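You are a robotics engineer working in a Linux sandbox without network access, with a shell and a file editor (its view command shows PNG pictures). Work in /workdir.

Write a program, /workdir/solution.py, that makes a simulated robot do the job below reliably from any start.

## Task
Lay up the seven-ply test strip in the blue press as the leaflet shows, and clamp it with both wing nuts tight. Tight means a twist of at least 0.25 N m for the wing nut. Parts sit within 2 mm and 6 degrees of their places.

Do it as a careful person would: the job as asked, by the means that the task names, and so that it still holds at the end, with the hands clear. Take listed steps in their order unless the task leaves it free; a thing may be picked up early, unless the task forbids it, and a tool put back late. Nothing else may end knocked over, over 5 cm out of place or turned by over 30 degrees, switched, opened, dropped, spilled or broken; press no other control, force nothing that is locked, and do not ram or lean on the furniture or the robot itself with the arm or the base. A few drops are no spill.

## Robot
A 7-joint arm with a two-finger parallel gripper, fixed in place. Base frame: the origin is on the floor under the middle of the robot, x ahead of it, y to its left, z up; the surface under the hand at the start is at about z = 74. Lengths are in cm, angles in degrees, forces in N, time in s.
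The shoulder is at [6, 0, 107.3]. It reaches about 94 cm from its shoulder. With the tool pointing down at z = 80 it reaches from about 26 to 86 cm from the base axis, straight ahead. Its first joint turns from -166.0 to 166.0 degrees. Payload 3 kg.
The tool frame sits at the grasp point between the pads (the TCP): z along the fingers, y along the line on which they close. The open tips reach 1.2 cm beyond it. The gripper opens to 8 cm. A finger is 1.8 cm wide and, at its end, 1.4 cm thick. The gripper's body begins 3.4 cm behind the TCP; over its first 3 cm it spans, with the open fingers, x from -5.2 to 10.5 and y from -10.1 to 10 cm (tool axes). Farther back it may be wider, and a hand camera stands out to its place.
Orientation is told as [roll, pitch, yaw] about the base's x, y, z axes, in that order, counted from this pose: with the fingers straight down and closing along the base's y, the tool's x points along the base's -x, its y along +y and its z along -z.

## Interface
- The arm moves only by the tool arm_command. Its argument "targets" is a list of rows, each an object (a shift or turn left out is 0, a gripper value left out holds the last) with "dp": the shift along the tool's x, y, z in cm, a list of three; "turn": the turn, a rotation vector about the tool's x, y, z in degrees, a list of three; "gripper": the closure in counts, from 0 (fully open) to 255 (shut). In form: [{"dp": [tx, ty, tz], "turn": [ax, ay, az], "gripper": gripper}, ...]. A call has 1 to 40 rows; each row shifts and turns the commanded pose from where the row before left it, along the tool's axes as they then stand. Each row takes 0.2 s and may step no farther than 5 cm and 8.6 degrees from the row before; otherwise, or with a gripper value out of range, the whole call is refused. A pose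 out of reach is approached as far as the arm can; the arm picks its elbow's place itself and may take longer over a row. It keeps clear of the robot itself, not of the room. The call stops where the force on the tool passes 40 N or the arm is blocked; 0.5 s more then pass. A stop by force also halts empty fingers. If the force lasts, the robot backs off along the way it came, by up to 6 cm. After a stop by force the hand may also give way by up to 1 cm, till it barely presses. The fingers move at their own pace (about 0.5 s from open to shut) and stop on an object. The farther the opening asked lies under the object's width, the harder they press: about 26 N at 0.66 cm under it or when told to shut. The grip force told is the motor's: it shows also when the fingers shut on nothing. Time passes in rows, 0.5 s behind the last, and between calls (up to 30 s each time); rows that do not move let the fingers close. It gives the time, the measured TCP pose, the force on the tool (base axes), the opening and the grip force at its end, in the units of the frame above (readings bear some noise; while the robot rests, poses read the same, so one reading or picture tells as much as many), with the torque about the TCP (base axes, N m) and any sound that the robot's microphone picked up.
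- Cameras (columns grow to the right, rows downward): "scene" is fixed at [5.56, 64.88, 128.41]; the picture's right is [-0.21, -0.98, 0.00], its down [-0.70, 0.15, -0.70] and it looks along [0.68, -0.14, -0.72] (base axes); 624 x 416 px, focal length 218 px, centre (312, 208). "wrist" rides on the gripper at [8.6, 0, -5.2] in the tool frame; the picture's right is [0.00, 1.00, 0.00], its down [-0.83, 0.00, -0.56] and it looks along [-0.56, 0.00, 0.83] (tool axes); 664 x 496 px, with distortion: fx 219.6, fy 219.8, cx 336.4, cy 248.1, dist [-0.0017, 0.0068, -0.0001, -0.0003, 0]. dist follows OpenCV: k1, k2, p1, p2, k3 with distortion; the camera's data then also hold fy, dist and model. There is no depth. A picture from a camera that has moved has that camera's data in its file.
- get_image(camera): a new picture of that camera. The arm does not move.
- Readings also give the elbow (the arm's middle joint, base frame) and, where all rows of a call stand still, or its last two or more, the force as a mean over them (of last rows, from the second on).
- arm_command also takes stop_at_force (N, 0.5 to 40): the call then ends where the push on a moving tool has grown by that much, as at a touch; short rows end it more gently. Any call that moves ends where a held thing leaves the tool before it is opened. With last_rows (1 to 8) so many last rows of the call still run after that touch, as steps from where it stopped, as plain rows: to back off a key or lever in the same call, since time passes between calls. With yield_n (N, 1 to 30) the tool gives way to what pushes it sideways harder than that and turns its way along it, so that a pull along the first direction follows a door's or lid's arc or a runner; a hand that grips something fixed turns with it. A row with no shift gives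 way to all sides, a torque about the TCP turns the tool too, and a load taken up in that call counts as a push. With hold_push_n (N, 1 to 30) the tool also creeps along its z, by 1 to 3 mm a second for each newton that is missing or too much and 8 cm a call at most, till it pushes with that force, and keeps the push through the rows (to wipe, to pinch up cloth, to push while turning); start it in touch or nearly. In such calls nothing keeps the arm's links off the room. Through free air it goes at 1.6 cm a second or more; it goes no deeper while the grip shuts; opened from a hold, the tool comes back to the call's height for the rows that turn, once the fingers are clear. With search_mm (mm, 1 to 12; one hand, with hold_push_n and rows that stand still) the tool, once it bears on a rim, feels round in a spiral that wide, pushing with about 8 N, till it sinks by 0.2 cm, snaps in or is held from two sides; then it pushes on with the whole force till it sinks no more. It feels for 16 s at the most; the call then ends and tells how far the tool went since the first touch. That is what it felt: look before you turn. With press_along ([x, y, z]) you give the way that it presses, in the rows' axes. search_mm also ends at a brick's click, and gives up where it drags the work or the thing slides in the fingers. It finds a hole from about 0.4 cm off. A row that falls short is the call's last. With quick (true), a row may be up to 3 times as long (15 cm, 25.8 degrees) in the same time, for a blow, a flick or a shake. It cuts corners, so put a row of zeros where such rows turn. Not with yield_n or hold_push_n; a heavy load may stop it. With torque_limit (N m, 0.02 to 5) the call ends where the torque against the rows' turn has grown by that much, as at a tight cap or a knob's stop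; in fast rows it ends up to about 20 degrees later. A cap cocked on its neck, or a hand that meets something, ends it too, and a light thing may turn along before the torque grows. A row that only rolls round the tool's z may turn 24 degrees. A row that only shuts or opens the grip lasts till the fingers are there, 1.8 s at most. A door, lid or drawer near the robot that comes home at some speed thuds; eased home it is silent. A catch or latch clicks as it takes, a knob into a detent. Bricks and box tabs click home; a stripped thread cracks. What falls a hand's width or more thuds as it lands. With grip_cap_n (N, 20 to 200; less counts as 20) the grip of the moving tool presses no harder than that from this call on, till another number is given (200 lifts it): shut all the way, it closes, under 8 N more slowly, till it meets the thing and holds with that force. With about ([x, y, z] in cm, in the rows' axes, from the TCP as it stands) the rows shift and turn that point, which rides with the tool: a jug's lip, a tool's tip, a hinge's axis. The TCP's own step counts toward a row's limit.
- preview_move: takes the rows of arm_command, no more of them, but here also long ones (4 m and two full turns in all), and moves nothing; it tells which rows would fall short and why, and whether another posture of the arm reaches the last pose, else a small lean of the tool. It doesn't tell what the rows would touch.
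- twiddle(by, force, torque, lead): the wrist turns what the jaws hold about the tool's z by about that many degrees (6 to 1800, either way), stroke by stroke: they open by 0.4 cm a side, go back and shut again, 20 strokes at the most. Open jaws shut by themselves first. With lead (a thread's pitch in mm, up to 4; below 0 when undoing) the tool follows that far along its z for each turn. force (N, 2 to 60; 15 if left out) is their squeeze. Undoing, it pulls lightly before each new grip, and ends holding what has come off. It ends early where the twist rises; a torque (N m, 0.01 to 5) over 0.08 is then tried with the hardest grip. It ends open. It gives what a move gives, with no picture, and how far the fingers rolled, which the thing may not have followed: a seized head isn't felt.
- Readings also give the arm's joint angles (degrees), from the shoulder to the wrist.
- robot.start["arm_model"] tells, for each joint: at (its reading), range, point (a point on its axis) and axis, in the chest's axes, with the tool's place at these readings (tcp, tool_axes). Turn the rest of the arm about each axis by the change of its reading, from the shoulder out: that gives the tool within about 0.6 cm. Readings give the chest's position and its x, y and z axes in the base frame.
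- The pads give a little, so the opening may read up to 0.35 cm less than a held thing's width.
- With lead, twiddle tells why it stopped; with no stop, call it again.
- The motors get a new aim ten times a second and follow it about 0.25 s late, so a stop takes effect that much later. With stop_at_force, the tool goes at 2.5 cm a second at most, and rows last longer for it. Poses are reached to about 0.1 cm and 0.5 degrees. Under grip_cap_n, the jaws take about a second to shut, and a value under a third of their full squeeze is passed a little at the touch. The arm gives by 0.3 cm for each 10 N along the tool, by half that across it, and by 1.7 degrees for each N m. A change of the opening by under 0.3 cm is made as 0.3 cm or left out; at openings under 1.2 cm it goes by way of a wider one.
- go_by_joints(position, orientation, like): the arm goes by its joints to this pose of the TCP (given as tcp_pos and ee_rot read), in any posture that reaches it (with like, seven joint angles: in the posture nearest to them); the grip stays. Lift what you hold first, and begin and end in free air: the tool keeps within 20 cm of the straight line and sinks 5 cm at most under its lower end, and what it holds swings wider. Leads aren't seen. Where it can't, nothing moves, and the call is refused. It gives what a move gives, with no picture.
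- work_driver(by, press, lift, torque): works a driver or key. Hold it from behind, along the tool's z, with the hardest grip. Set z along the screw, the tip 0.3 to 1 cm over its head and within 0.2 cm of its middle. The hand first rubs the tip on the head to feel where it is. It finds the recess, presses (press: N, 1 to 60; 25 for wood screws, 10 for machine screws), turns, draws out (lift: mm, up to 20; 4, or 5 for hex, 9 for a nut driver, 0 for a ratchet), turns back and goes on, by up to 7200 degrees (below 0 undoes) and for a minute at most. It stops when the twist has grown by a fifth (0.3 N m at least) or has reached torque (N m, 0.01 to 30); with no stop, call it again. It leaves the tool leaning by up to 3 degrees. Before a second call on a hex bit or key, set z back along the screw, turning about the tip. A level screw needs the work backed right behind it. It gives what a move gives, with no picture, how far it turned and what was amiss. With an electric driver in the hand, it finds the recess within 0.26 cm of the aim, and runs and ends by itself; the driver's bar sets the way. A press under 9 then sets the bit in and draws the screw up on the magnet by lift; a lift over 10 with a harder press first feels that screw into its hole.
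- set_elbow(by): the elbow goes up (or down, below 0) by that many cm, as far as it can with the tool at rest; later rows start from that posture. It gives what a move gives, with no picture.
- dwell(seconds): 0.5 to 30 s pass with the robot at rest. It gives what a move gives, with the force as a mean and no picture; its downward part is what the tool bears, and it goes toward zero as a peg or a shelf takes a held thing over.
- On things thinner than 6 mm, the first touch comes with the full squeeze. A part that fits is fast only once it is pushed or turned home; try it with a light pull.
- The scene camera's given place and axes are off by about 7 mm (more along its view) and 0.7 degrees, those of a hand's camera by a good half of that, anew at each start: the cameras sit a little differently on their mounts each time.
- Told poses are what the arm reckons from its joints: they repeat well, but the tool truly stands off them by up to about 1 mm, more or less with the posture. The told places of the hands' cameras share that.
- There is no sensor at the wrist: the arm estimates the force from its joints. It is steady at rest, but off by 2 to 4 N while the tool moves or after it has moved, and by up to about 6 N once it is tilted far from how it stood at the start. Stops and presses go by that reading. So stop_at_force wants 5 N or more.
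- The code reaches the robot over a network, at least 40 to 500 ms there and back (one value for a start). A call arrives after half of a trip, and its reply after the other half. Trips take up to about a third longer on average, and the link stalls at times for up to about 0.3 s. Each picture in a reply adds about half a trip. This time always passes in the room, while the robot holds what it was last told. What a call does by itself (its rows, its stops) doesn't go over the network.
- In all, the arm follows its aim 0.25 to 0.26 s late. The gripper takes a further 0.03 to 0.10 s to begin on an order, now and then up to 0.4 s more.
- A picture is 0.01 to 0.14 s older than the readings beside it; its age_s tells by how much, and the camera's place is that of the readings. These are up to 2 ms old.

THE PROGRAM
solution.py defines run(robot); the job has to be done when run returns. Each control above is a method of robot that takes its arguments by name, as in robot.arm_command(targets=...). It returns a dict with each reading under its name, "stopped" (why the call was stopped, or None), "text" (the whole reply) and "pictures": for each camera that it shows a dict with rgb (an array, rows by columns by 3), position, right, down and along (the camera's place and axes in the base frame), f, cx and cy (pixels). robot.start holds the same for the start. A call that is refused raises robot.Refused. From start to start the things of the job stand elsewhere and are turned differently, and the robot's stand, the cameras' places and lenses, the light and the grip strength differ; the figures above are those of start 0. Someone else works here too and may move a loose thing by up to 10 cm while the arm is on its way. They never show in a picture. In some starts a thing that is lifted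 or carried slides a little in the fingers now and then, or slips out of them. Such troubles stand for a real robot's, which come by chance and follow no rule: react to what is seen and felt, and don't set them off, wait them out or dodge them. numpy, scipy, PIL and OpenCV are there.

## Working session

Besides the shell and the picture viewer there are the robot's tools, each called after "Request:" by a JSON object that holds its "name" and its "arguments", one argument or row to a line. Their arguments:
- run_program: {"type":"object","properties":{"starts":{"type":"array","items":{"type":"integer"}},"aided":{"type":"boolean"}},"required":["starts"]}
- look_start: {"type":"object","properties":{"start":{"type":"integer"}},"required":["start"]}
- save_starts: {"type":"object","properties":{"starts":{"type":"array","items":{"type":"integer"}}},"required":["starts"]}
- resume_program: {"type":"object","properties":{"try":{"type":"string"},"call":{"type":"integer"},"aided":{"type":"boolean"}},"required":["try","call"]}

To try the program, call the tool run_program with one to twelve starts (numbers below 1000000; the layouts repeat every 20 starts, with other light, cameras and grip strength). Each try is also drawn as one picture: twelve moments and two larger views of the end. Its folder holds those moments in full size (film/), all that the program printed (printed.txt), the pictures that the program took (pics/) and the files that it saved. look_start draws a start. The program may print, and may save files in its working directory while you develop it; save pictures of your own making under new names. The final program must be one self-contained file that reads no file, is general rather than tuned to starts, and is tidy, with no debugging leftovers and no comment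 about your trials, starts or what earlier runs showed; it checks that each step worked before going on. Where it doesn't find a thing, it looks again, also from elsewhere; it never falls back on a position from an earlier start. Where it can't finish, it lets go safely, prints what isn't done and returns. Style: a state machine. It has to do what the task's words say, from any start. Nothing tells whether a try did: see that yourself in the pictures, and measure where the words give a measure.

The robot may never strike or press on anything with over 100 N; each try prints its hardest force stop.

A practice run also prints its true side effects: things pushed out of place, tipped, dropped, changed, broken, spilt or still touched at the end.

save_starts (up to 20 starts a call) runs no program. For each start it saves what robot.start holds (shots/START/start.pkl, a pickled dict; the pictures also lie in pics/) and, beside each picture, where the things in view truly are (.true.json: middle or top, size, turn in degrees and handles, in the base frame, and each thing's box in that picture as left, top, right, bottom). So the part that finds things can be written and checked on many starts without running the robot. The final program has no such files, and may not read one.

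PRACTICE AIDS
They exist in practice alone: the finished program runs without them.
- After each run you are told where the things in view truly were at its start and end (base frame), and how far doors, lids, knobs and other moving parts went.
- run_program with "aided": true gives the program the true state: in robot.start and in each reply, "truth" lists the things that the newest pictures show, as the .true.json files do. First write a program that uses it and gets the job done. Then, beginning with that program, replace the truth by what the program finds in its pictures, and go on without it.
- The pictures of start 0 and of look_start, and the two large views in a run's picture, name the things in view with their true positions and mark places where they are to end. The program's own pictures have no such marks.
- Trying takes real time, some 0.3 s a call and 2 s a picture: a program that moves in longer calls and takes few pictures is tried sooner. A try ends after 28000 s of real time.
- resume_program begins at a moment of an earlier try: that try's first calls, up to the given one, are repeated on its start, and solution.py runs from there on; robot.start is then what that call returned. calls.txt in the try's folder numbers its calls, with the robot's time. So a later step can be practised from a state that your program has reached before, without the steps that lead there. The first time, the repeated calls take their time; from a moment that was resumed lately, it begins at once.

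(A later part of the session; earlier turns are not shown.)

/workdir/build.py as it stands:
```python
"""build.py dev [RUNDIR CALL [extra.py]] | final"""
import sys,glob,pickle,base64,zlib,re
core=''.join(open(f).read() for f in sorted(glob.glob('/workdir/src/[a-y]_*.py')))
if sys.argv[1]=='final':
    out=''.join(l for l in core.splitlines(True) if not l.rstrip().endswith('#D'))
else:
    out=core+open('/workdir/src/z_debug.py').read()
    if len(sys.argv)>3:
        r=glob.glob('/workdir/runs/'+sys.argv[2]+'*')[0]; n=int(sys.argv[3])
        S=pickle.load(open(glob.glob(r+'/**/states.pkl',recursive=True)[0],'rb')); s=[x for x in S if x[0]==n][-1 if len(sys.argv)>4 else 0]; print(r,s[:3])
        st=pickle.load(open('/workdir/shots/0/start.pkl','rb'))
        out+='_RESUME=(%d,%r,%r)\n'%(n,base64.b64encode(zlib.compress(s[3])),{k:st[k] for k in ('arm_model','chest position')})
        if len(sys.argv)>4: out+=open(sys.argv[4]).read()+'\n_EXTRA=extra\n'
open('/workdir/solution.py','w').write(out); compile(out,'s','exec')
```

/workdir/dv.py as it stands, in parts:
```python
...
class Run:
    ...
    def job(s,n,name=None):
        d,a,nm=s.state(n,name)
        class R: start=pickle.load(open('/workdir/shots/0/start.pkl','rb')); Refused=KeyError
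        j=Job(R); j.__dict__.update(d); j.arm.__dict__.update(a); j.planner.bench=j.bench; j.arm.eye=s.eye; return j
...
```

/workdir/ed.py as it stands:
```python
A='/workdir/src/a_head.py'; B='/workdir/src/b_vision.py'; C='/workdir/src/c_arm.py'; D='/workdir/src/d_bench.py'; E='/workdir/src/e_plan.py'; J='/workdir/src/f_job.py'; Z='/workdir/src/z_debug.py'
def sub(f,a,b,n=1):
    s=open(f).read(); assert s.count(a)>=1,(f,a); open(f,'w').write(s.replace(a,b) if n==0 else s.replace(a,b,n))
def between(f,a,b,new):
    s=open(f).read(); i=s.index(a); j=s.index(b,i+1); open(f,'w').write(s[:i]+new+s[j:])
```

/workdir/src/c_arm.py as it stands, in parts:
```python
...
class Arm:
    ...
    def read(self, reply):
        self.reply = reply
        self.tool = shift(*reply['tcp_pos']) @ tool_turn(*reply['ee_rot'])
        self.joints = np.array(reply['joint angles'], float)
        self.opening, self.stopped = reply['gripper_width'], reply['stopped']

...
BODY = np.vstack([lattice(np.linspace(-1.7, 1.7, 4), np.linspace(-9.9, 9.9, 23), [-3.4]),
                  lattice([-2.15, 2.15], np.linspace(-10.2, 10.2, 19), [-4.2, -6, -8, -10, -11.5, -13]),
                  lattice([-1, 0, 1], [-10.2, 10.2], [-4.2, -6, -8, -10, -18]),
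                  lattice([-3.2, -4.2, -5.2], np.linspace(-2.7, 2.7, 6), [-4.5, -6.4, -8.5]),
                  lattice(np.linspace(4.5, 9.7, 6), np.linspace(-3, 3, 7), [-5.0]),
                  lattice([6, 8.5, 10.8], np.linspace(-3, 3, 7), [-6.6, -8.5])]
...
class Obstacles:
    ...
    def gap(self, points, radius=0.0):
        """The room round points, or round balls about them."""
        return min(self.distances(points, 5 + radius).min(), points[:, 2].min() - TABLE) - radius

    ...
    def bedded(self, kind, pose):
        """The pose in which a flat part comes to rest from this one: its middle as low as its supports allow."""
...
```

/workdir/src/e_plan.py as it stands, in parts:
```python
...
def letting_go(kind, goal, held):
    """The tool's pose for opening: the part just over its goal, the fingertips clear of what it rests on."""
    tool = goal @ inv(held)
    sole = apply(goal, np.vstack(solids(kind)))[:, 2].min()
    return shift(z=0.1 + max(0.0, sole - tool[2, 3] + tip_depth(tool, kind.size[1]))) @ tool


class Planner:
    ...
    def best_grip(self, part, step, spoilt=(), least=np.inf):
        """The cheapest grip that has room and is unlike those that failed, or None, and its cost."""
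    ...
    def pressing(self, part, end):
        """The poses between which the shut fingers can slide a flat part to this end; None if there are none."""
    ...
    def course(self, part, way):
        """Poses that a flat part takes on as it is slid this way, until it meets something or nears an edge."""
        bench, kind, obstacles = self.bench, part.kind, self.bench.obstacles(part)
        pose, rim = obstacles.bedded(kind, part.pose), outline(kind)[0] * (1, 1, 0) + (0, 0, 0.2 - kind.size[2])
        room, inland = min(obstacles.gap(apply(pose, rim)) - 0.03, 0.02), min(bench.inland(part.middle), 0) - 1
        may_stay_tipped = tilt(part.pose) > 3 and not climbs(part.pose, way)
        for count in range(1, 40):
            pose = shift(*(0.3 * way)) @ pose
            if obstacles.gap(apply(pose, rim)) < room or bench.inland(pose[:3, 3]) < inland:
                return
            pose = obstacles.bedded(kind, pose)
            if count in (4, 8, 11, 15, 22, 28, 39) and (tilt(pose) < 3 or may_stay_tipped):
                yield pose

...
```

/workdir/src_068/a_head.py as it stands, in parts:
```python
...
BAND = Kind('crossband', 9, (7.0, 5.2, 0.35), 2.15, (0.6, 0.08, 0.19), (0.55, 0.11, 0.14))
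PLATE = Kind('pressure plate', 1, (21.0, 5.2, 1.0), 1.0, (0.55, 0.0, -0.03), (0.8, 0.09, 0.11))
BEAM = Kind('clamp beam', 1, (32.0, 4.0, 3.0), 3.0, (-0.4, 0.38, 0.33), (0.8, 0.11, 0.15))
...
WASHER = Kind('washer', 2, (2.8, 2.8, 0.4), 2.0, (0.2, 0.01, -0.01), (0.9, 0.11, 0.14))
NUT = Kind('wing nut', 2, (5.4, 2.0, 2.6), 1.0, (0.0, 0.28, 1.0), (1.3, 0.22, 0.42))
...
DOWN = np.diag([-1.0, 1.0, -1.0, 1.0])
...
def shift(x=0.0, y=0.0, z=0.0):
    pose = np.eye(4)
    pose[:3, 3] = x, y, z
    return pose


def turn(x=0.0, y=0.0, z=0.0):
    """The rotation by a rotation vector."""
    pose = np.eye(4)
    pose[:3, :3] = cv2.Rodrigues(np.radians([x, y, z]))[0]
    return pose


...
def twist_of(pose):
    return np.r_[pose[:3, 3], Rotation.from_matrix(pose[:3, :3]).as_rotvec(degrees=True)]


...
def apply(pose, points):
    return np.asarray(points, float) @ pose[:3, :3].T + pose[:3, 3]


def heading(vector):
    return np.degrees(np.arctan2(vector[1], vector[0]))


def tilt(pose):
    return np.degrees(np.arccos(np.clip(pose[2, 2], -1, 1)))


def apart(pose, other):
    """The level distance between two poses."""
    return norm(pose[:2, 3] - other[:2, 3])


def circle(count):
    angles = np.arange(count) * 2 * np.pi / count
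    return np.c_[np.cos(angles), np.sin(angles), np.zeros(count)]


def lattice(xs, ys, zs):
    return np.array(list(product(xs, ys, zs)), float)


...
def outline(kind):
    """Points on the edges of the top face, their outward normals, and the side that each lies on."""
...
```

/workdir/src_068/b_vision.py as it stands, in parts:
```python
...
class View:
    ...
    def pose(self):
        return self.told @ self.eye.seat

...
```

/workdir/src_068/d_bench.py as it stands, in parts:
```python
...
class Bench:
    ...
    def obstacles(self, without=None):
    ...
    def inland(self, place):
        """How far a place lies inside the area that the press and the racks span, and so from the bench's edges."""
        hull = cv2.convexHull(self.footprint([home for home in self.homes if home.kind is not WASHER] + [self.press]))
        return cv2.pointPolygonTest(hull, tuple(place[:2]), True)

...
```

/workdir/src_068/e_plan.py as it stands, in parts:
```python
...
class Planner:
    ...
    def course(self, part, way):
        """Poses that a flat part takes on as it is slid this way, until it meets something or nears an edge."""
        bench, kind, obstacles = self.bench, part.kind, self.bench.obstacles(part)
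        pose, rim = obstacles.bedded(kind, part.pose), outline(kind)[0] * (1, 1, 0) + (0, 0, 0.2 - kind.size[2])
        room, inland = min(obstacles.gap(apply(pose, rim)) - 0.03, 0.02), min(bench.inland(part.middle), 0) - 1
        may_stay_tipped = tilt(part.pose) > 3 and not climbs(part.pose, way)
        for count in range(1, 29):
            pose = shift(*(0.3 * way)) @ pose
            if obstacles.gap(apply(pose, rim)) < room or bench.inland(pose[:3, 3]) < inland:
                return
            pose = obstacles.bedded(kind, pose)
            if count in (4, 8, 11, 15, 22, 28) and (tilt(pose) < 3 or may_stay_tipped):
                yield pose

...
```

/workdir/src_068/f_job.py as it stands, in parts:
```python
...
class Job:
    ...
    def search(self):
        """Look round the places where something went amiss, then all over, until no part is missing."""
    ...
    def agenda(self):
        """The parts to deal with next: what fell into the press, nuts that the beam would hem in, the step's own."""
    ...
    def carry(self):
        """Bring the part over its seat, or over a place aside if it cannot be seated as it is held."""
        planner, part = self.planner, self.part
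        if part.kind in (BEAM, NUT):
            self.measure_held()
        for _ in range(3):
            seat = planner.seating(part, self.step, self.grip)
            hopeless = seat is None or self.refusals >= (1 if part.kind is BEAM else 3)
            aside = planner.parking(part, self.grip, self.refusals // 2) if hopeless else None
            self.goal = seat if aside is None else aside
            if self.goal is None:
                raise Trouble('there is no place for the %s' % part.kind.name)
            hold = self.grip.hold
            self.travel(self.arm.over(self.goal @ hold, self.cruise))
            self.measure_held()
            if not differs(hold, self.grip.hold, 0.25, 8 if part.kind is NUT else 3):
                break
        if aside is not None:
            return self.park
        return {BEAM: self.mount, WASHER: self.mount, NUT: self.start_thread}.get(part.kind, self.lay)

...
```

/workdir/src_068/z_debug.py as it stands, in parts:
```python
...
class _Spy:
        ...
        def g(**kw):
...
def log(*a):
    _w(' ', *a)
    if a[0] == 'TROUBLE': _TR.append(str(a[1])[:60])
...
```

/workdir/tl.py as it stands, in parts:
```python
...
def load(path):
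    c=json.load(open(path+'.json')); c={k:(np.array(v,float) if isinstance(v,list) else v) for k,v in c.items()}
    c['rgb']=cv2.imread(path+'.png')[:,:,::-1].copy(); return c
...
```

```bash
cd /workdir && cat > pl.py <<'EOF'
import glob,re,numpy as np,json,collections
rows=collections.defaultdict(list)
for f in sorted(glob.glob('runs/0[2-7]*/log.txt')):
    if int(f[5:8])<26: continue
    L=open(f).read().split('\n')
    for i,l in enumerate(L):
        if l.startswith('== lay [13 laid]'):
            blk=[]
            for m in L[i+1:]:
                if m.startswith('=='): break
                blk.append(m)
            r=[re.search(r'r=\[([^\]]*)\]',m) for m in blk]; r=[x for x in r if x]
            if not r: continue
            roll,pitch,_=map(float,r[0].group(1).split(','))
            ok=not any('TROUBLE' in m for m in blk)
            n=int(f.split('start')[1].split('/')[0])
            rows[int(round(abs(pitch)/4)*4)].append((f[5:8],n%20,round(pitch),ok))
for k in sorted(rows): print(k,len(rows[k]),sum(not r[3] for r in rows[k]),rows[k] if k>0 else [r for r in rows[k] if not r[3]])
EOF
python pl.py; python - <<'EOF'
import json,glob,numpy as np
for r in ('051_start429','061_start449'):
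    print(r,[(f.split('/')[-1][:3],np.round(json.load(open(f))['along'][2],2)) for f in sorted(glob.glob(f'/workdir/runs/{r}/pics/*wrist.json')) if 370<int(f.split('/')[-1][:3])<420])
EOF
```

```text
0 61 0 []
4 6 0 [('029', 16, -4, True), ('033', 8, -4, True), ('033', 13, -3, True), ('038', 11, -3, True), ('042', 1, -3, True), ('056', 16, -3, True)]
8 1 0 [('029', 3, 8, True)]
16 1 0 [('029', 9, 16, True)]
24 5 2 [('030', 17, 24, True), ('033', 17, 24, True), ('056', 17, 24, True), ('070', 9, -24, False), ('070', 9, -26, False)]
28 2 2 [('032', 9, 28, False), ('070', 9, -27, False)]
051_start429 [('375', np.float64(-0.83)), ('393', np.float64(-0.83)), ('395', np.float64(-0.83)), ('400', np.float64(-0.82)), ('415', np.float64(-0.95))]
061_start449 [('374', np.float64(-0.83)), ('391', np.float64(-0.83)), ('393', np.float64(-0.83)), ('398', np.float64(-0.83)), ('417', np.float64(-0.83)), ('419', np.float64(-0.83))]
```

```bash
cd /workdir && cat > t9.py <<'EOF'
import dv
from dv import *
dv.log=lambda *a:None
R=Run('070_start489'); j=R.job(368,'choose'); part=j.agenda()[0]; start=part.pose
print('inland',j.bench.inland(part.middle))
for way in apply(turn(z=heading(start[:3,0])),circle(12)):
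    part.pose=start; ends=list(j.planner.course(part,way))
    out=[]
    for end in ends[-3:]:
        if apart(start,end)<6: continue
        part.pose=end; g,c=j.planner.best_grip(part,j.step); part.pose=start
        out.append((round(apart(start,end),1),round(c,1),g and round(tilt(end@g.hold@DOWN)), j.planner.pressing(part,end) is not None))
    print(way[:2],len(ends),out)
EOF
timeout 500 python t9.py
```

```text
inland 7.962596087444451
[-0.64  0.77] 4 []
[-0.94  0.35] 4 []
[-0.99 -0.17] 1 []
[-0.77 -0.64] 1 []
[-0.35 -0.94] 1 []
[ 0.17 -0.99] 3 []
[ 0.64 -0.77] 6 [(np.float64(6.6), np.float64(11.0), 32, True), (np.float64(8.4), np.float64(8.4), 24, True)]
[ 0.94 -0.35] 4 []
[0.99 0.17] 2 []
[0.77 0.64] 1 []
[0.35 0.94] 1 []
[-0.17  0.99] 3 []
```

```bash
cd /workdir && cat > t9.py <<'EOF'
import dv
from dv import *
dv.log=lambda *a:None
R=Run('070_start489'); j=R.job(368,'choose'); part=j.agenda()[0]; start=j.bench.obstacles(part).bedded(PLATE,part.pose)
ob=j.bench.obstacles(part); rim=outline(PLATE)[0]*(1,1,0)+(0,0,-0.8)
for ang in (180,195,210):
  way=apply(turn(z=heading(start[:3,0])+ang),(1,0,0))
  for d in (7,8.4,9.5,10.5,11.7):
    end=shift(*(d*way))@start
    part.pose=end; g,c=j.planner.best_grip(part,j.step)
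    print(ang,d,round(ob.gap(apply(end,rim)),2),round(j.bench.inland(end[:3,3]),1),round(c,1),g and twist_of(end@g.hold@DOWN), g and g.hold[:3,3].round(1))
EOF
timeout 500 python t9.py
```

```text
180 7 0.2 9.7 9.4 [ 63.65  32.52  75.86  10.56  22.42 -49.7 ] [-2.8  0.   0.9]
180 8.4 0.2 10.1 8.4 [ 63.58  32.6   75.86  10.56  22.42 -49.7 ] [-1.3  0.   0.9]
180 9.5 -0.78 10.4 9.4 [ 63.46  32.75  76.11  14.08  29.88 -49.11] [0.  0.  1.1]
180 10.5 -1.47 10.6 8.9 [ 64.09  31.98  75.66  16.45 -11.86 128.07] [0.  0.  0.7]
180 11.7 -1.49 10.9 2.8 [ 66.64  28.89  75.6   -0.     0.   129.54] [-2.8  0.   0.6]
195 7 0.2 7.9 inf None None
195 8.4 0.2 7.9 8.2 [ 66.03  33.04  75.76  20.3   36.11 -49.37] [-2.8  0.   0.8]
195 9.5 -0.46 7.9 6.6 [ 66.93  32.41  75.89  14.08  29.88 -49.11] [-2.8  0.   0.9]
195 10.5 -1.41 7.9 5.0 [ 67.74  31.82  75.8    7.04  14.95 -50.12] [-2.8  0.   0.8]
195 11.7 -1.5 7.9 3.0 [ 68.72  31.13  75.6   -0.     0.   129.54] [-2.8  0.   0.6]
210 7 -0.4 6.1 inf None None
210 8.4 -0.67 5.7 inf None None
210 9.5 -0.89 5.4 inf None None
210 10.5 -1.08 5.2 inf None None
210 11.7 -1.31 4.9 6.0 [ 70.15  33.83  75.8    7.04  14.95 -50.12] [-2.8  0.   0.8]
```

```bash
cd /workdir && cat > e_1.py <<'EOF'
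from ed import *
sub(E, 'for count in range(1, 40):', 'for count in range(1, 29):')
sub(E, '(4, 8, 11, 15, 22, 28, 39)', '(4, 8, 11, 15, 22, 28)')
sub(J, "(1 if part.kind is BEAM else 3)", "(1 if part.kind in (PLATE, BEAM) else 3)")
EOF
python e_1.py; diff -r src src_068; cat > t9.py <<'EOF'
# replay recorded choices with the denser hand model: does any normal grip get dearer or vanish?
import dv
from dv import *
dv.log=lambda *a:None
import dv as M
NEW=M.BODY.copy()
OLD=np.vstack([lattice(np.linspace(-1.7, 1.7, 4), np.linspace(-9.9, 9.9, 23), [-3.4]),
                  lattice([-2.15, 2.15], np.linspace(-10.2, 10.2, 19), [-4.2, -6, -8, -10, -11.5, -13]),
                  lattice([-1, 0, 1], [-10.2, 10.2], [-4.2, -6, -8, -10, -18]),
                  lattice([-3.2, -4.2, -5.2], np.linspace(-2.7, 2.7, 6), [-4.5, -6.4, -8.5]),
                  lattice(np.linspace(4.5, 9.7, 6), np.linspace(-3, 3, 6), [-5.0]),
                  lattice([6, 8.5, 10.8], [-3, -1, 1, 3], [-6.6, -8.5])]
                 + [circle(14) * 5.6 - (0, 0, back) for back in (12, 16, 20, 25, 30)])
seen=set(); n=0
for d in sorted(glob.glob('runs/0[3-7]*/states.pkl'),reverse=True):
    name=d.split('/')[1]; lay=int(name.split('start')[1])%20
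    try: R=Run(name)
    except Exception as e: continue
    S=[s for s in R.S if s[1] in ('grasp','lay','mount','start_thread','park')]
    if len(S)<30: continue
    for s in S:
        try: j=R.job(s[0],s[1])
        except Exception as e: continue
        ob=j.bench.obstacles(j.part)
        tool=j.part.pose@j.grip.hold if s[1]=='grasp' else letting_go(j.part.kind,j.goal,j.held)
        a,b=(ob.gap(apply(tool,B))-0.3 for B in (OLD,NEW)); n+=1
        if b<0.3 and b<a-0.05: print(name,s[1],j.part.kind.name,round(a,2),round(b,2),round(tilt(tool@DOWN)))
    seen.add(lay)
print(n,sorted(seen))
EOF
timeout 550 python t9.py
```

```text
diff -r src/c_arm.py src_068/c_arm.py
183d182
< # Points on the hand and its camera, too close together for a stud to pass between them.
188,190c187,189
<                   lattice(np.linspace(4.5, 9.7, 6), np.linspace(-3, 3, 7), [-5.0]),
<                   lattice([6, 8.5, 10.8], np.linspace(-3, 3, 7), [-6.6, -8.5])]
<                  + [circle(20) * 5.6 - (0, 0, back) for back in (12, 14, 16, 18, 20, 25, 30)])
---
>                   lattice(np.linspace(4.5, 9.7, 6), np.linspace(-3, 3, 6), [-5.0]),
>                   lattice([6, 8.5, 10.8], [-3, -1, 1, 3], [-6.6, -8.5])]
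>                  + [circle(14) * 5.6 - (0, 0, back) for back in (12, 16, 20, 25, 30)])
diff -r src/f_job.py src_068/f_job.py
398c398
<             hopeless = seat is None or self.refusals >= (1 if part.kind in (PLATE, BEAM) else 3)
---
>             hopeless = seat is None or self.refusals >= (1 if part.kind is BEAM else 3)
070_start489 lay pressure plate 0.15 -0.65 24
070_start489 lay pressure plate 0.15 -0.53 27
070_start489 lay pressure plate 0.15 -0.51 28
070_start489 grasp wing nut 0.28 -0.08 40
056_start438 lay core veneer 0.34 0.21 4
056_start435 grasp wing nut 0.52 0.05 40
041_start302 park wing nut 0.27 -0.61 47
040_start302 park wing nut 0.28 -0.64 47
038_start372 park wing nut 0.34 -0.13 54
038_start353 park wing nut 0.3 0.15 54
038_start302 lay core veneer 0.12 -0.2 8
033_start219 lay face veneer 0.43 0.28 2
033_start213 lay face veneer 0.41 0.26 3
033_start212 park wing nut 0.35 0.06 54
033_start207 park wing nut 0.35 0.16 54
032_start204 lay core veneer 0.23 0.06 4
032_start202 lay core veneer 0.19 -0.05 8
032_start201 park wing nut 0.23 0.08 53
030_start107 park wing nut 0.24 0.16 54
030_start102 lay core veneer 0.22 0.02 7
2950 [0, 1, 2, 3, 4, 5, 6, 7, 8, 9, 10, 11, 12, 13, 14, 15, 16, 17, 18, 19]
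```

```bash
cd /workdir && python - <<'EOF'
s=open('t9.py').read()
s=s[:s.index('seen=set()')]+'''seen=set(); half=int(sys.argv[1])
for d in sorted(glob.glob('runs/0[3-7]*/states.pkl'),reverse=True):
    name=d.split('/')[1]; lay=int(name.split('start')[1])%20
    if lay in seen or lay%2!=half: continue
    try: R=Run(name)
    except Exception as e: continue
    S=[s for s in R.S if s[1]=='approach']
    if len(S)<19: continue
    seen.add(lay)
    for s in S:
        j=R.job(s[0],s[1])
        if j.part.kind in (BAND,WASHER): continue
        if j.part.kind is not NUT and tilt(j.part.pose@j.grip.hold@DOWN)<1 and abs(j.grip.hold[0,3])<1.6: continue
        out=[]
        for B in (OLD,NEW):
            M.BODY=B; g,c=j.planner.best_grip(j.part,j.step); out.append((round(float(c),1),g and round(tilt(j.part.pose@g.hold@DOWN))))
        if abs(out[0][0]-out[1][0])>0.4: print(name,j.part.kind.name,out,flush=True)
print(sorted(seen))
'''
open('t10.py','w').write(s)
EOF
(timeout 560 python t10.py 0 > o0.txt 2>&1 &) ; timeout 560 python t10.py 1 > o1.txt 2>&1; sleep 15; cat o0.txt o1.txt
```

```text
070_start489 pressure plate [(8.2, 24), (8.9, 8)]
070_start489 wing nut [(9.3, 40), (11.0, 0)]
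056_start435 wing nut [(8.5, 40), (10.1, 40)]
```

```bash
cd /workdir; pgrep -fa t10.py; cat o0.txt o1.txt
```

```text
070_start489 pressure plate [(8.2, 24), (8.9, 8)]
070_start489 wing nut [(9.3, 40), (11.0, 0)]
056_start435 wing nut [(8.5, 40), (10.1, 40)]
```

```bash
cd /workdir && python build.py dev
```

```text
(no output)
```

Request:
{"name": "run_program", "arguments": {
  "starts": [509,529,482,484,476,477,475,487]
}}

```text
start 509: the program ran to its end; ended at 1671 s after 790 calls; force stops 0; side effects: none; picture: runs/071_start509/film.png
truly, at the start (base frame, cm): face veneer middle [66.6, 7.5, 75.9], turned -52.0 degrees; crossband middle [1.7, 54.7, 76.0], turned -43.0 degrees; crossband middle [8.7, 48.7, 76.0], turned -41.0 degrees; crossband middle [15.7, 42.8, 76.0], turned -42.0 degrees; core veneer middle [72.9, 12.8, 75.9], turned -50.0 degrees; crossband middle [7.0, 61.0, 76.0], turned -38.0 degrees; crossband middle [14.0, 55.0, 76.0], turned -40.0 degrees; crossband middle [21.0, 49.1, 76.0], turned -40.0 degrees; core veneer middle [85.7, 23.0, 75.9], turned -51.0 degrees; crossband middle [12.4, 67.3, 76.0], turned -43.0 degrees; crossband middle [19.4, 61.4, 76.0], turned -42.0 degrees; crossband middle [26.4, 55.4, 76.0], turned -39.0 degrees; face veneer middle [79.2, 18.1, 75.9], turned -51.0 degrees; pressure plate middle [57.6, 40.0, 74.5], turned -51.0 degrees; clamp beam middle [34.1, 27.3, 75.5], turned -58.0 degrees; thick washer middle [16.7, 76.0, 75.8], turned -44.0 degrees
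truly, at the end (base frame, cm): face veneer middle [45.6, 37.2, 75.9], turned -45.0 degrees; crossband middle [45.6, 37.2, 76.3], turned -45.0 degrees; crossband middle [40.6, 42.1, 76.3], turned -45.0 degrees; core veneer middle [45.6, 37.1, 76.6], turned -45.0 degrees; crossband middle [40.6, 42.1, 77.6], turned -45.0 degrees; crossband middle [45.6, 37.2, 76.9], turned -45.0 degrees; crossband middle [50.7, 32.2, 76.3], turned 135.0 degrees; core veneer middle [45.6, 37.2, 77.2], turned -45.0 degrees; crossband middle [50.6, 32.1, 77.5], turned 135.0 degrees; crossband middle [45.6, 37.2, 77.6], turned -45.0 degrees; crossband middle [50.6, 32.1, 76.9], turned 135.0 degrees; face veneer middle [45.6, 37.2, 77.9], turned -45.0 degrees; pressure plate middle [45.7, 37.1, 78.5], turned -45.0 degrees; clamp beam middle [45.6, 37.1, 80.5], turned -45.0 degrees; thick washer middle [35.8, 46.9, 82.3], turned -59.0 degrees; wing nut middle [35.9, 46.9, 83.7], turned -121.0 degrees
Done: the strip is clamped, with twists of 0.59 and 0.75 N m.
laid 19 t 1670.9 []

start 529: the program ran to its end; ended at 1639 s after 815 calls; force stops 1, the hardest at 40 N; side effects: none; picture: runs/071_start529/film.png
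truly, at the start (base frame, cm): face veneer middle [66.6, 7.5, 75.9], turned -52.0 degrees; crossband middle [1.7, 54.7, 76.0], turned -43.0 degrees; crossband middle [8.7, 48.7, 76.0], turned -41.0 degrees; crossband middle [15.7, 42.8, 76.0], turned -42.0 degrees; core veneer middle [72.9, 12.8, 75.9], turned -50.0 degrees; crossband middle [7.0, 61.0, 76.0], turned -38.0 degrees; crossband middle [14.0, 55.0, 76.0], turned -40.0 degrees; crossband middle [21.0, 49.1, 76.0], turned -40.0 degrees; core veneer middle [85.7, 23.0, 75.9], turned -51.0 degrees; crossband middle [12.4, 67.3, 76.0], turned -43.0 degrees; crossband middle [19.4, 61.4, 76.0], turned -42.0 degrees; crossband middle [26.4, 55.4, 76.0], turned -39.0 degrees; face veneer middle [79.2, 18.1, 75.9], turned -51.0 degrees; pressure plate middle [57.6, 40.0, 74.5], turned -51.0 degrees; clamp beam middle [34.1, 27.3, 75.5], turned -58.0 degrees; thick washer middle [16.7, 76.0, 75.8], turned -44.0 degrees
truly, at the end (base frame, cm): face veneer middle [45.6, 37.2, 75.9], turned -45.0 degrees; crossband middle [40.6, 42.2, 76.9], turned -45.0 degrees; crossband middle [45.6, 37.2, 76.3], turned -45.0 degrees; crossband middle [40.6, 42.2, 76.3], turned -45.0 degrees; core veneer middle [45.7, 37.1, 76.6], turned -45.0 degrees; crossband middle [40.6, 42.2, 77.6], turned -45.0 degrees; crossband middle [45.5, 37.2, 76.9], turned -45.0 degrees; crossband middle [50.7, 32.1, 76.3], turned 135.0 degrees; core veneer middle [45.6, 37.1, 77.2], turned -45.0 degrees; crossband middle [50.7, 32.1, 77.5], turned 135.0 degrees; crossband middle [45.6, 37.2, 77.6], turned -45.0 degrees; crossband middle [50.6, 32.1, 76.9], turned 135.0 degrees; face veneer middle [45.7, 37.1, 77.9], turned -45.0 degrees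; pressure plate middle [45.6, 37.2, 78.5], turned -45.0 degrees; clamp beam middle [45.7, 37.1, 80.5], turned -45.0 degrees; thick washer middle [35.9, 46.9, 82.2], turned -59.0 degrees
Done: the strip is clamped, with twists of 0.56 and 0.62 N m.
laid 19 t 1638.8 []

start 482: the program ran to its end; ended at 1603 s after 807 calls; force stops 0; side effects: none; picture: runs/071_start482/film.png
truly, at the start (base frame, cm): face veneer middle [66.1, 3.9, 75.9], turned -49.0 degrees; crossband middle [9.0, 53.5, 76.0], turned -48.0 degrees; crossband middle [15.4, 47.0, 76.0], turned -45.0 degrees; crossband middle [21.9, 40.4, 76.0], turned -46.0 degrees; core veneer middle [72.1, 9.5, 75.9], turned -47.0 degrees; crossband middle [14.9, 59.3, 76.0], turned -43.0 degrees; crossband middle [21.3, 52.8, 76.0], turned -45.0 degrees; crossband middle [27.8, 46.3, 76.0], turned -45.0 degrees; core veneer middle [84.3, 20.4, 75.9], turned -48.0 degrees; crossband middle [20.7, 65.2, 76.0], turned -48.0 degrees; crossband middle [27.2, 58.7, 76.0], turned -47.0 degrees; crossband middle [33.7, 52.1, 76.0], turned -44.0 degrees; face veneer middle [78.0, 15.1, 75.9], turned -48.0 degrees; pressure plate middle [37.8, 25.7, 74.5], turned -48.0 degrees; clamp beam middle [47.1, 28.0, 75.5], turned -39.0 degrees; thick washer middle [22.5, 76.0, 75.8], turned -46.0 degrees
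truly, at the end (base frame, cm): face veneer middle [52.7, 37.2, 75.9], turned -45.0 degrees; crossband middle [47.7, 42.1, 76.9], turned -45.0 degrees; crossband middle [52.6, 37.2, 76.3], turned -45.0 degrees; core veneer middle [52.6, 37.1, 76.6], turned -45.0 degrees; crossband middle [57.7, 32.1, 76.9], turned 135.0 degrees; crossband middle [52.6, 37.2, 76.9], turned -45.0 degrees; crossband middle [57.7, 32.1, 76.3], turned 135.0 degrees; core veneer middle [52.7, 37.2, 77.2], turned -45.0 degrees; crossband middle [57.7, 32.1, 77.5], turned 135.0 degrees; crossband middle [52.6, 37.2, 77.5], turned -45.0 degrees; crossband middle [47.7, 42.1, 77.6], turned 135.0 degrees; face veneer middle [52.7, 37.2, 77.9], turned -45.0 degrees; pressure plate middle [52.7, 37.2, 78.5], turned -45.0 degrees; clamp beam middle [52.6, 37.1, 80.5], turned -45.0 degrees; thick washer middle [42.9, 46.8, 82.2], turned -64.0 degrees; wing nut middle [62.4, 27.4, 83.7], turned -56.0 degrees
Setback: the move was stopped: the held thing left the tool; the commanded pose is now the measured one.
Done: the strip is clamped, with twists of 0.58 and 1.03 N m.
laid 19 t 1603.4 ['the move was stopped: the held thing left the tool; the comm']

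start 484: the program ran to its end; ended at 1692 s after 777 calls; force stops 0; side effects: none; picture: runs/071_start484/film.png
truly, at the start (base frame, cm): face veneer middle [66.5, 7.9, 75.9], turned -62.0 degrees; crossband middle [11.0, 62.1, 76.0], turned -51.0 degrees; crossband middle [17.1, 55.2, 76.0], turned -49.0 degrees; crossband middle [23.2, 48.3, 76.0], turned -50.0 degrees; core veneer middle [73.6, 12.0, 75.9], turned -60.0 degrees; crossband middle [17.3, 67.6, 76.0], turned -46.0 degrees; crossband middle [23.3, 60.7, 76.0], turned -48.0 degrees; crossband middle [29.4, 53.7, 76.0], turned -49.0 degrees; core veneer middle [88.0, 20.0, 75.9], turned -61.0 degrees; crossband middle [23.5, 73.1, 76.0], turned -51.0 degrees; crossband middle [29.6, 66.1, 76.0], turned -50.0 degrees; crossband middle [35.6, 59.2, 76.0], turned -47.0 degrees; face veneer middle [80.7, 16.2, 75.9], turned -61.0 degrees; pressure plate middle [36.3, 33.4, 74.5], turned -41.0 degrees; clamp beam middle [49.0, 33.1, 75.5], turned -51.0 degrees; thick washer middle [29.9, 82.2, 75.8], turned -40.0 degrees
truly, at the end (base frame, cm): face veneer middle [56.2, 40.7, 75.9], turned -45.0 degrees; crossband middle [56.2, 40.8, 76.3], turned -45.0 degrees; core veneer middle [56.2, 40.7, 76.6], turned -45.0 degrees; crossband middle [56.2, 40.8, 76.9], turned -45.0 degrees; crossband middle [61.2, 35.7, 76.3], turned 135.0 degrees; core veneer middle [56.3, 40.6, 77.2], turned -45.0 degrees; crossband middle [61.2, 35.7, 77.5], turned 135.0 degrees; crossband middle [56.2, 40.8, 77.6], turned -45.0 degrees; crossband middle [61.2, 35.6, 76.9], turned 135.0 degrees; face veneer middle [56.3, 40.7, 77.9], turned -45.0 degrees; pressure plate middle [56.3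, 40.6, 78.5], turned -45.0 degrees; clamp beam middle [56.2, 40.7, 80.5], turned -45.0 degrees; thick washer middle [66.0, 30.9, 82.2], turned -87.0 degrees; thick washer middle [46.4, 50.3, 82.3], turned -54.0 degrees; wing nut middle [46.5, 50.4, 83.8], turned -126.0 degrees; wing nut middle [66.0, 30.9, 83.7], turned -114.0 degrees
Done: the strip is clamped, with twists of 0.57 and 0.56 N m.
laid 19 t 1691.7 []

start 476: the program ran to its end; ended at 1625 s after 819 calls; force stops 0; side effects: none; picture: runs/071_start476/film.png
truly, at the start (base frame, cm): face veneer middle [53.4, -46.5, 75.9], turned -102.0 degrees; crossband middle [48.0, 31.0, 76.0], turned -90.0 degrees; crossband middle [48.4, 21.8, 76.0], turned -88.0 degrees; crossband middle [48.8, 12.6, 76.0], turned -89.0 degrees; core veneer middle [61.4, -47.9, 75.9], turned -100.0 degrees; crossband middle [56.3, 31.3, 76.0], turned -85.0 degrees; crossband middle [56.7, 22.1, 76.0], turned -87.0 degrees; crossband middle [57.1, 12.9, 76.0], turned -87.0 degrees; core veneer middle [77.5, -51.1, 75.9], turned -101.0 degrees; crossband middle [64.6, 31.7, 76.0], turned -90.0 degrees; crossband middle [65.0, 22.5, 76.0], turned -89.0 degrees; crossband middle [65.4, 13.3, 76.0], turned -86.0 degrees; face veneer middle [69.5, -49.3, 75.9], turned -101.0 degrees; pressure plate middle [49.2, -14.3, 74.5], turned -79.0 degrees; clamp beam middle [58.1, -10.7, 75.5], turned -89.0 degrees; thick washer middle [75.9, 27.4, 75.8], turned -94.0 degrees
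truly, at the end (base frame, cm): face veneer middle [68.6, -16.0, 75.9], turned -90.0 degrees; crossband middle [68.5, -15.9, 76.3], turned -90.0 degrees; crossband middle [68.5, -8.9, 76.3], turned -90.0 degrees; core veneer middle [68.5, -16.0, 76.6], turned -90.0 degrees; crossband middle [68.5, -23.1, 76.9], turned 90.0 degrees; crossband middle [68.6, -15.9, 76.9], turned -90.0 degrees; crossband middle [68.5, -8.9, 76.9], turned -90.0 degrees; core veneer middle [68.5, -16.0, 77.2], turned -90.0 degrees; crossband middle [68.5, -23.1, 77.6], turned 90.0 degrees; crossband middle [68.5, -15.9, 77.5], turned -90.0 degrees; crossband middle [68.6, -9.0, 77.5], turned -90.0 degrees; face veneer middle [68.5, -16.1, 77.9], turned -90.0 degrees; pressure plate middle [68.5, -16.0, 78.5], turned -90.0 degrees; clamp beam middle [68.5, -16.1, 80.5], turned -90.0 degrees; thick washer middle [68.5, -2.3, 82.2], turned -121.0 degrees; wing nut middle [68.5, -29.8, 83.7], turned 85.0 degrees
Setback: the wing nut is not where it was.
Done: the strip is clamped, with twists of 0.69 and 1.12 N m.
laid 19 t 1624.7 ['the wing nut is not where it was']

start 477: the program ran to its end; ended at 1631 s after 742 calls; force stops 0; side effects: none; picture: runs/071_start477/film.png
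truly, at the start (base frame, cm): face veneer middle [29.1, -38.3, 75.9], turned -92.0 degrees; crossband middle [28.3, 36.4, 76.0], turned -85.0 degrees; crossband middle [29.5, 27.3, 76.0], turned -83.0 degrees; crossband middle [30.7, 18.2, 76.0], turned -84.0 degrees; core veneer middle [37.3, -38.3, 75.9], turned -90.0 degrees; crossband middle [36.6, 37.5, 76.0], turned -80.0 degrees; crossband middle [37.8, 28.4, 76.0], turned -82.0 degrees; crossband middle [38.9, 19.2, 76.0], turned -82.0 degrees; core veneer middle [53.7, -38.7, 75.9], turned -91.0 degrees; crossband middle [44.8, 38.6, 76.0], turned -85.0 degrees; crossband middle [46.0, 29.4, 76.0], turned -84.0 degrees; crossband middle [47.2, 20.3, 76.0], turned -81.0 degrees; face veneer middle [45.5, -38.3, 75.9], turned -91.0 degrees; pressure plate middle [29.6, -0.4, 74.5], turned 78.0 degrees; clamp beam middle [38.4, -6.6, 75.5], turned -89.0 degrees; thick washer middle [65.6, 39.3, 75.8], turned -94.0 degrees
truly, at the end (base frame, cm): face veneer middle [48.6, -6.1, 75.9], turned -90.0 degrees; crossband middle [48.5, 1.1, 76.9], turned -90.0 degrees; crossband middle [48.5, -5.9, 76.9], turned -90.0 degrees; crossband middle [48.5, -5.9, 77.6], turned -90.0 degrees; face veneer middle [48.5, -6.1, 77.9], turned -90.0 degrees; pressure plate middle [48.5, -6.1, 78.5], turned 90.0 degrees; clamp beam middle [48.6, -6.0, 80.5], turned -90.0 degrees; thick washer middle [48.5, 7.7, 82.2], turned -119.0 degrees; wing nut middle [48.5, -19.8, 83.7], turned 11.0 degrees; wing nut middle [48.5, 7.8, 83.7], turned 163.0 degrees; wide stick board middle [37.8, 28.4, 74.9], turned -83.0 degrees; nut board middle [64.9, 29.4, 74.8], turned -94.0 degrees; leaflet middle [74.1, -14.3, 87.3], turned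 -84.0 degrees
Setback: the move was stopped: stopped in row 4: the held thing left the tool; the commanded pose is now the measured one.
Done: the strip is clamped, with twists of 0.58 and 0.58 N m.
laid 19 t 1630.8 ['the move was stopped: stopped in row 4: the held thing left ']

start 475: the program ran to its end; ended at 1629 s after 874 calls; force stops 1, the hardest at 40 N; side effects: none; picture: runs/071_start475/film.png
truly, at the start (base frame, cm): face veneer middle [61.2, 8.3, 75.9], turned -55.0 degrees; crossband middle [-0.2, 60.2, 76.0], turned -47.0 degrees; crossband middle [6.4, 53.8, 76.0], turned -44.0 degrees; crossband middle [13.0, 47.4, 76.0], turned -45.0 degrees; core veneer middle [67.8, 13.1, 75.9], turned -54.0 degrees; crossband middle [5.5, 66.2, 76.0], turned -42.0 degrees; crossband middle [12.1, 59.7, 76.0], turned -44.0 degrees; crossband middle [18.7, 53.3, 76.0], turned -44.0 degrees; core veneer middle [81.2, 22.6, 75.9], turned -55.0 degrees; crossband middle [11.3, 72.1, 76.0], turned -47.0 degrees; crossband middle [17.9, 65.7, 76.0], turned -46.0 degrees; crossband middle [24.5, 59.3, 76.0], turned -43.0 degrees; face veneer middle [74.4, 18.1, 75.9], turned -55.0 degrees; pressure plate middle [26.9, 30.1, 74.5], turned 136.0 degrees; clamp beam middle [33.7, 37.6, 75.5], turned -46.0 degrees; thick washer middle [15.9, 78.1, 75.8], turned -45.0 degrees
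truly, at the end (base frame, cm): crossband middle [37.1, 45.7, 76.9], turned -45.0 degrees; crossband middle [42.0, 40.8, 76.3], turned -45.0 degrees; core veneer middle [42.2, 40.7, 76.6], turned -45.0 degrees; crossband middle [37.1, 45.7, 77.6], turned -45.0 degrees; crossband middle [42.0, 40.8, 76.9], turned -45.0 degrees; crossband middle [42.0, 40.7, 77.6], turned -45.0 degrees; pressure plate middle [42.1, 40.7, 78.5], turned 135.0 degrees; clamp beam middle [42.2, 40.6, 80.5], turned -45.0 degrees; thick washer middle [32.3, 50.4, 82.2], turned -65.0 degrees; wing nut middle [51.8, 30.9, 83.7], turned -113.0 degrees; wing nut middle [32.3, 50.4, 83.7], turned 41.0 degrees; wide stick board middle [12.1, 59.7, 74.9], turned -44.0 degrees; nut board middle [23.0, 71.1, 74.8], turned -45.0 degrees; leaflet middle [64.2, 60.4, 87.3], turned -45.0 degrees
Setback: the move was stopped: stopped in row 1: the force on the tool passed its limit at 40 N (the readings are from after the stop); the commanded pose is now the measured one.
Setback: the move was stopped: stopped in row 5: the held thing left the tool; the commanded pose is now the measured one.
Setback: the pressure plate does not lie right.
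Done: the strip is clamped, with twists of 0.69 and 0.67 N m.
laid 19 t 1628.9 ['the move was stopped: stopped in row 1: the force on the too', 'the move was stopped: stopped in row 5: the held thing left ', 'the pressure plate does not lie right']

start 487: the program ran to its end; ended at 1365 s after 700 calls; force stops 0; side effects: none; picture: runs/071_start487/film.png
truly, at the start (base frame, cm): face veneer middle [66.7, 2.0, 75.9], turned -38.0 degrees; crossband middle [2.1, 56.8, 76.0], turned -52.0 degrees; crossband middle [8.0, 49.7, 76.0], turned -50.0 degrees; crossband middle [14.0, 42.7, 76.0], turned -51.0 degrees; core veneer middle [71.6, 8.6, 75.9], turned -37.0 degrees; crossband middle [8.4, 62.1, 76.0], turned -47.0 degrees; crossband middle [14.4, 55.1, 76.0], turned -49.0 degrees; crossband middle [20.3, 48.1, 76.0], turned -50.0 degrees; core veneer middle [81.6, 21.6, 75.9], turned -38.0 degrees; crossband middle [14.7, 67.5, 76.0], turned -52.0 degrees; crossband middle [20.7, 60.5, 76.0], turned -51.0 degrees; crossband middle [26.6, 53.5, 76.0], turned -48.0 degrees; face veneer middle [76.4, 15.2, 75.9], turned -38.0 degrees; pressure plate middle [36.4, 18.2, 74.5], turned -42.0 degrees; clamp beam middle [35.8, 31.7, 75.5], turned -46.0 degrees; thick washer middle [22.6, 75.7, 75.8], turned -52.0 degrees
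truly, at the end (base frame, cm): face veneer middle [45.7, 37.1, 75.9], turned -45.0 degrees; crossband middle [45.6, 37.2, 76.3], turned -45.0 degrees; crossband middle [40.6, 42.2, 76.3], turned -45.0 degrees; crossband middle [40.6, 42.1, 77.6], turned -45.0 degrees; crossband middle [45.5, 37.2, 76.9], turned -45.0 degrees; core veneer middle [45.6, 37.2, 77.2], turned -45.0 degrees; crossband middle [45.6, 37.2, 77.6], turned -45.0 degrees; face veneer middle [45.6, 37.2, 77.9], turned -45.0 degrees; pressure plate middle [45.6, 37.1, 78.5], turned -45.0 degrees; clamp beam middle [45.6, 37.2, 80.5], turned -45.0 degrees; thick washer middle [35.9, 46.9, 82.2], turned -67.0 degrees; wing nut middle [35.9, 46.9, 83.7], turned 134.0 degrees; wing nut middle [55.4, 27.4, 83.7], turned 68.0 degrees; wide stick board middle [14.4, 55.1, 74.9], turned -50.0 degrees; leaflet middle [65.3, 59.1, 87.3], turned -29.0 degrees; nut board middle [25.2, 72.4, 74.8], turned -52.0 degrees
Done: the strip is clamped, with twists of 0.71 and 0.58 N m.
laid 19 t 1364.9 []
```

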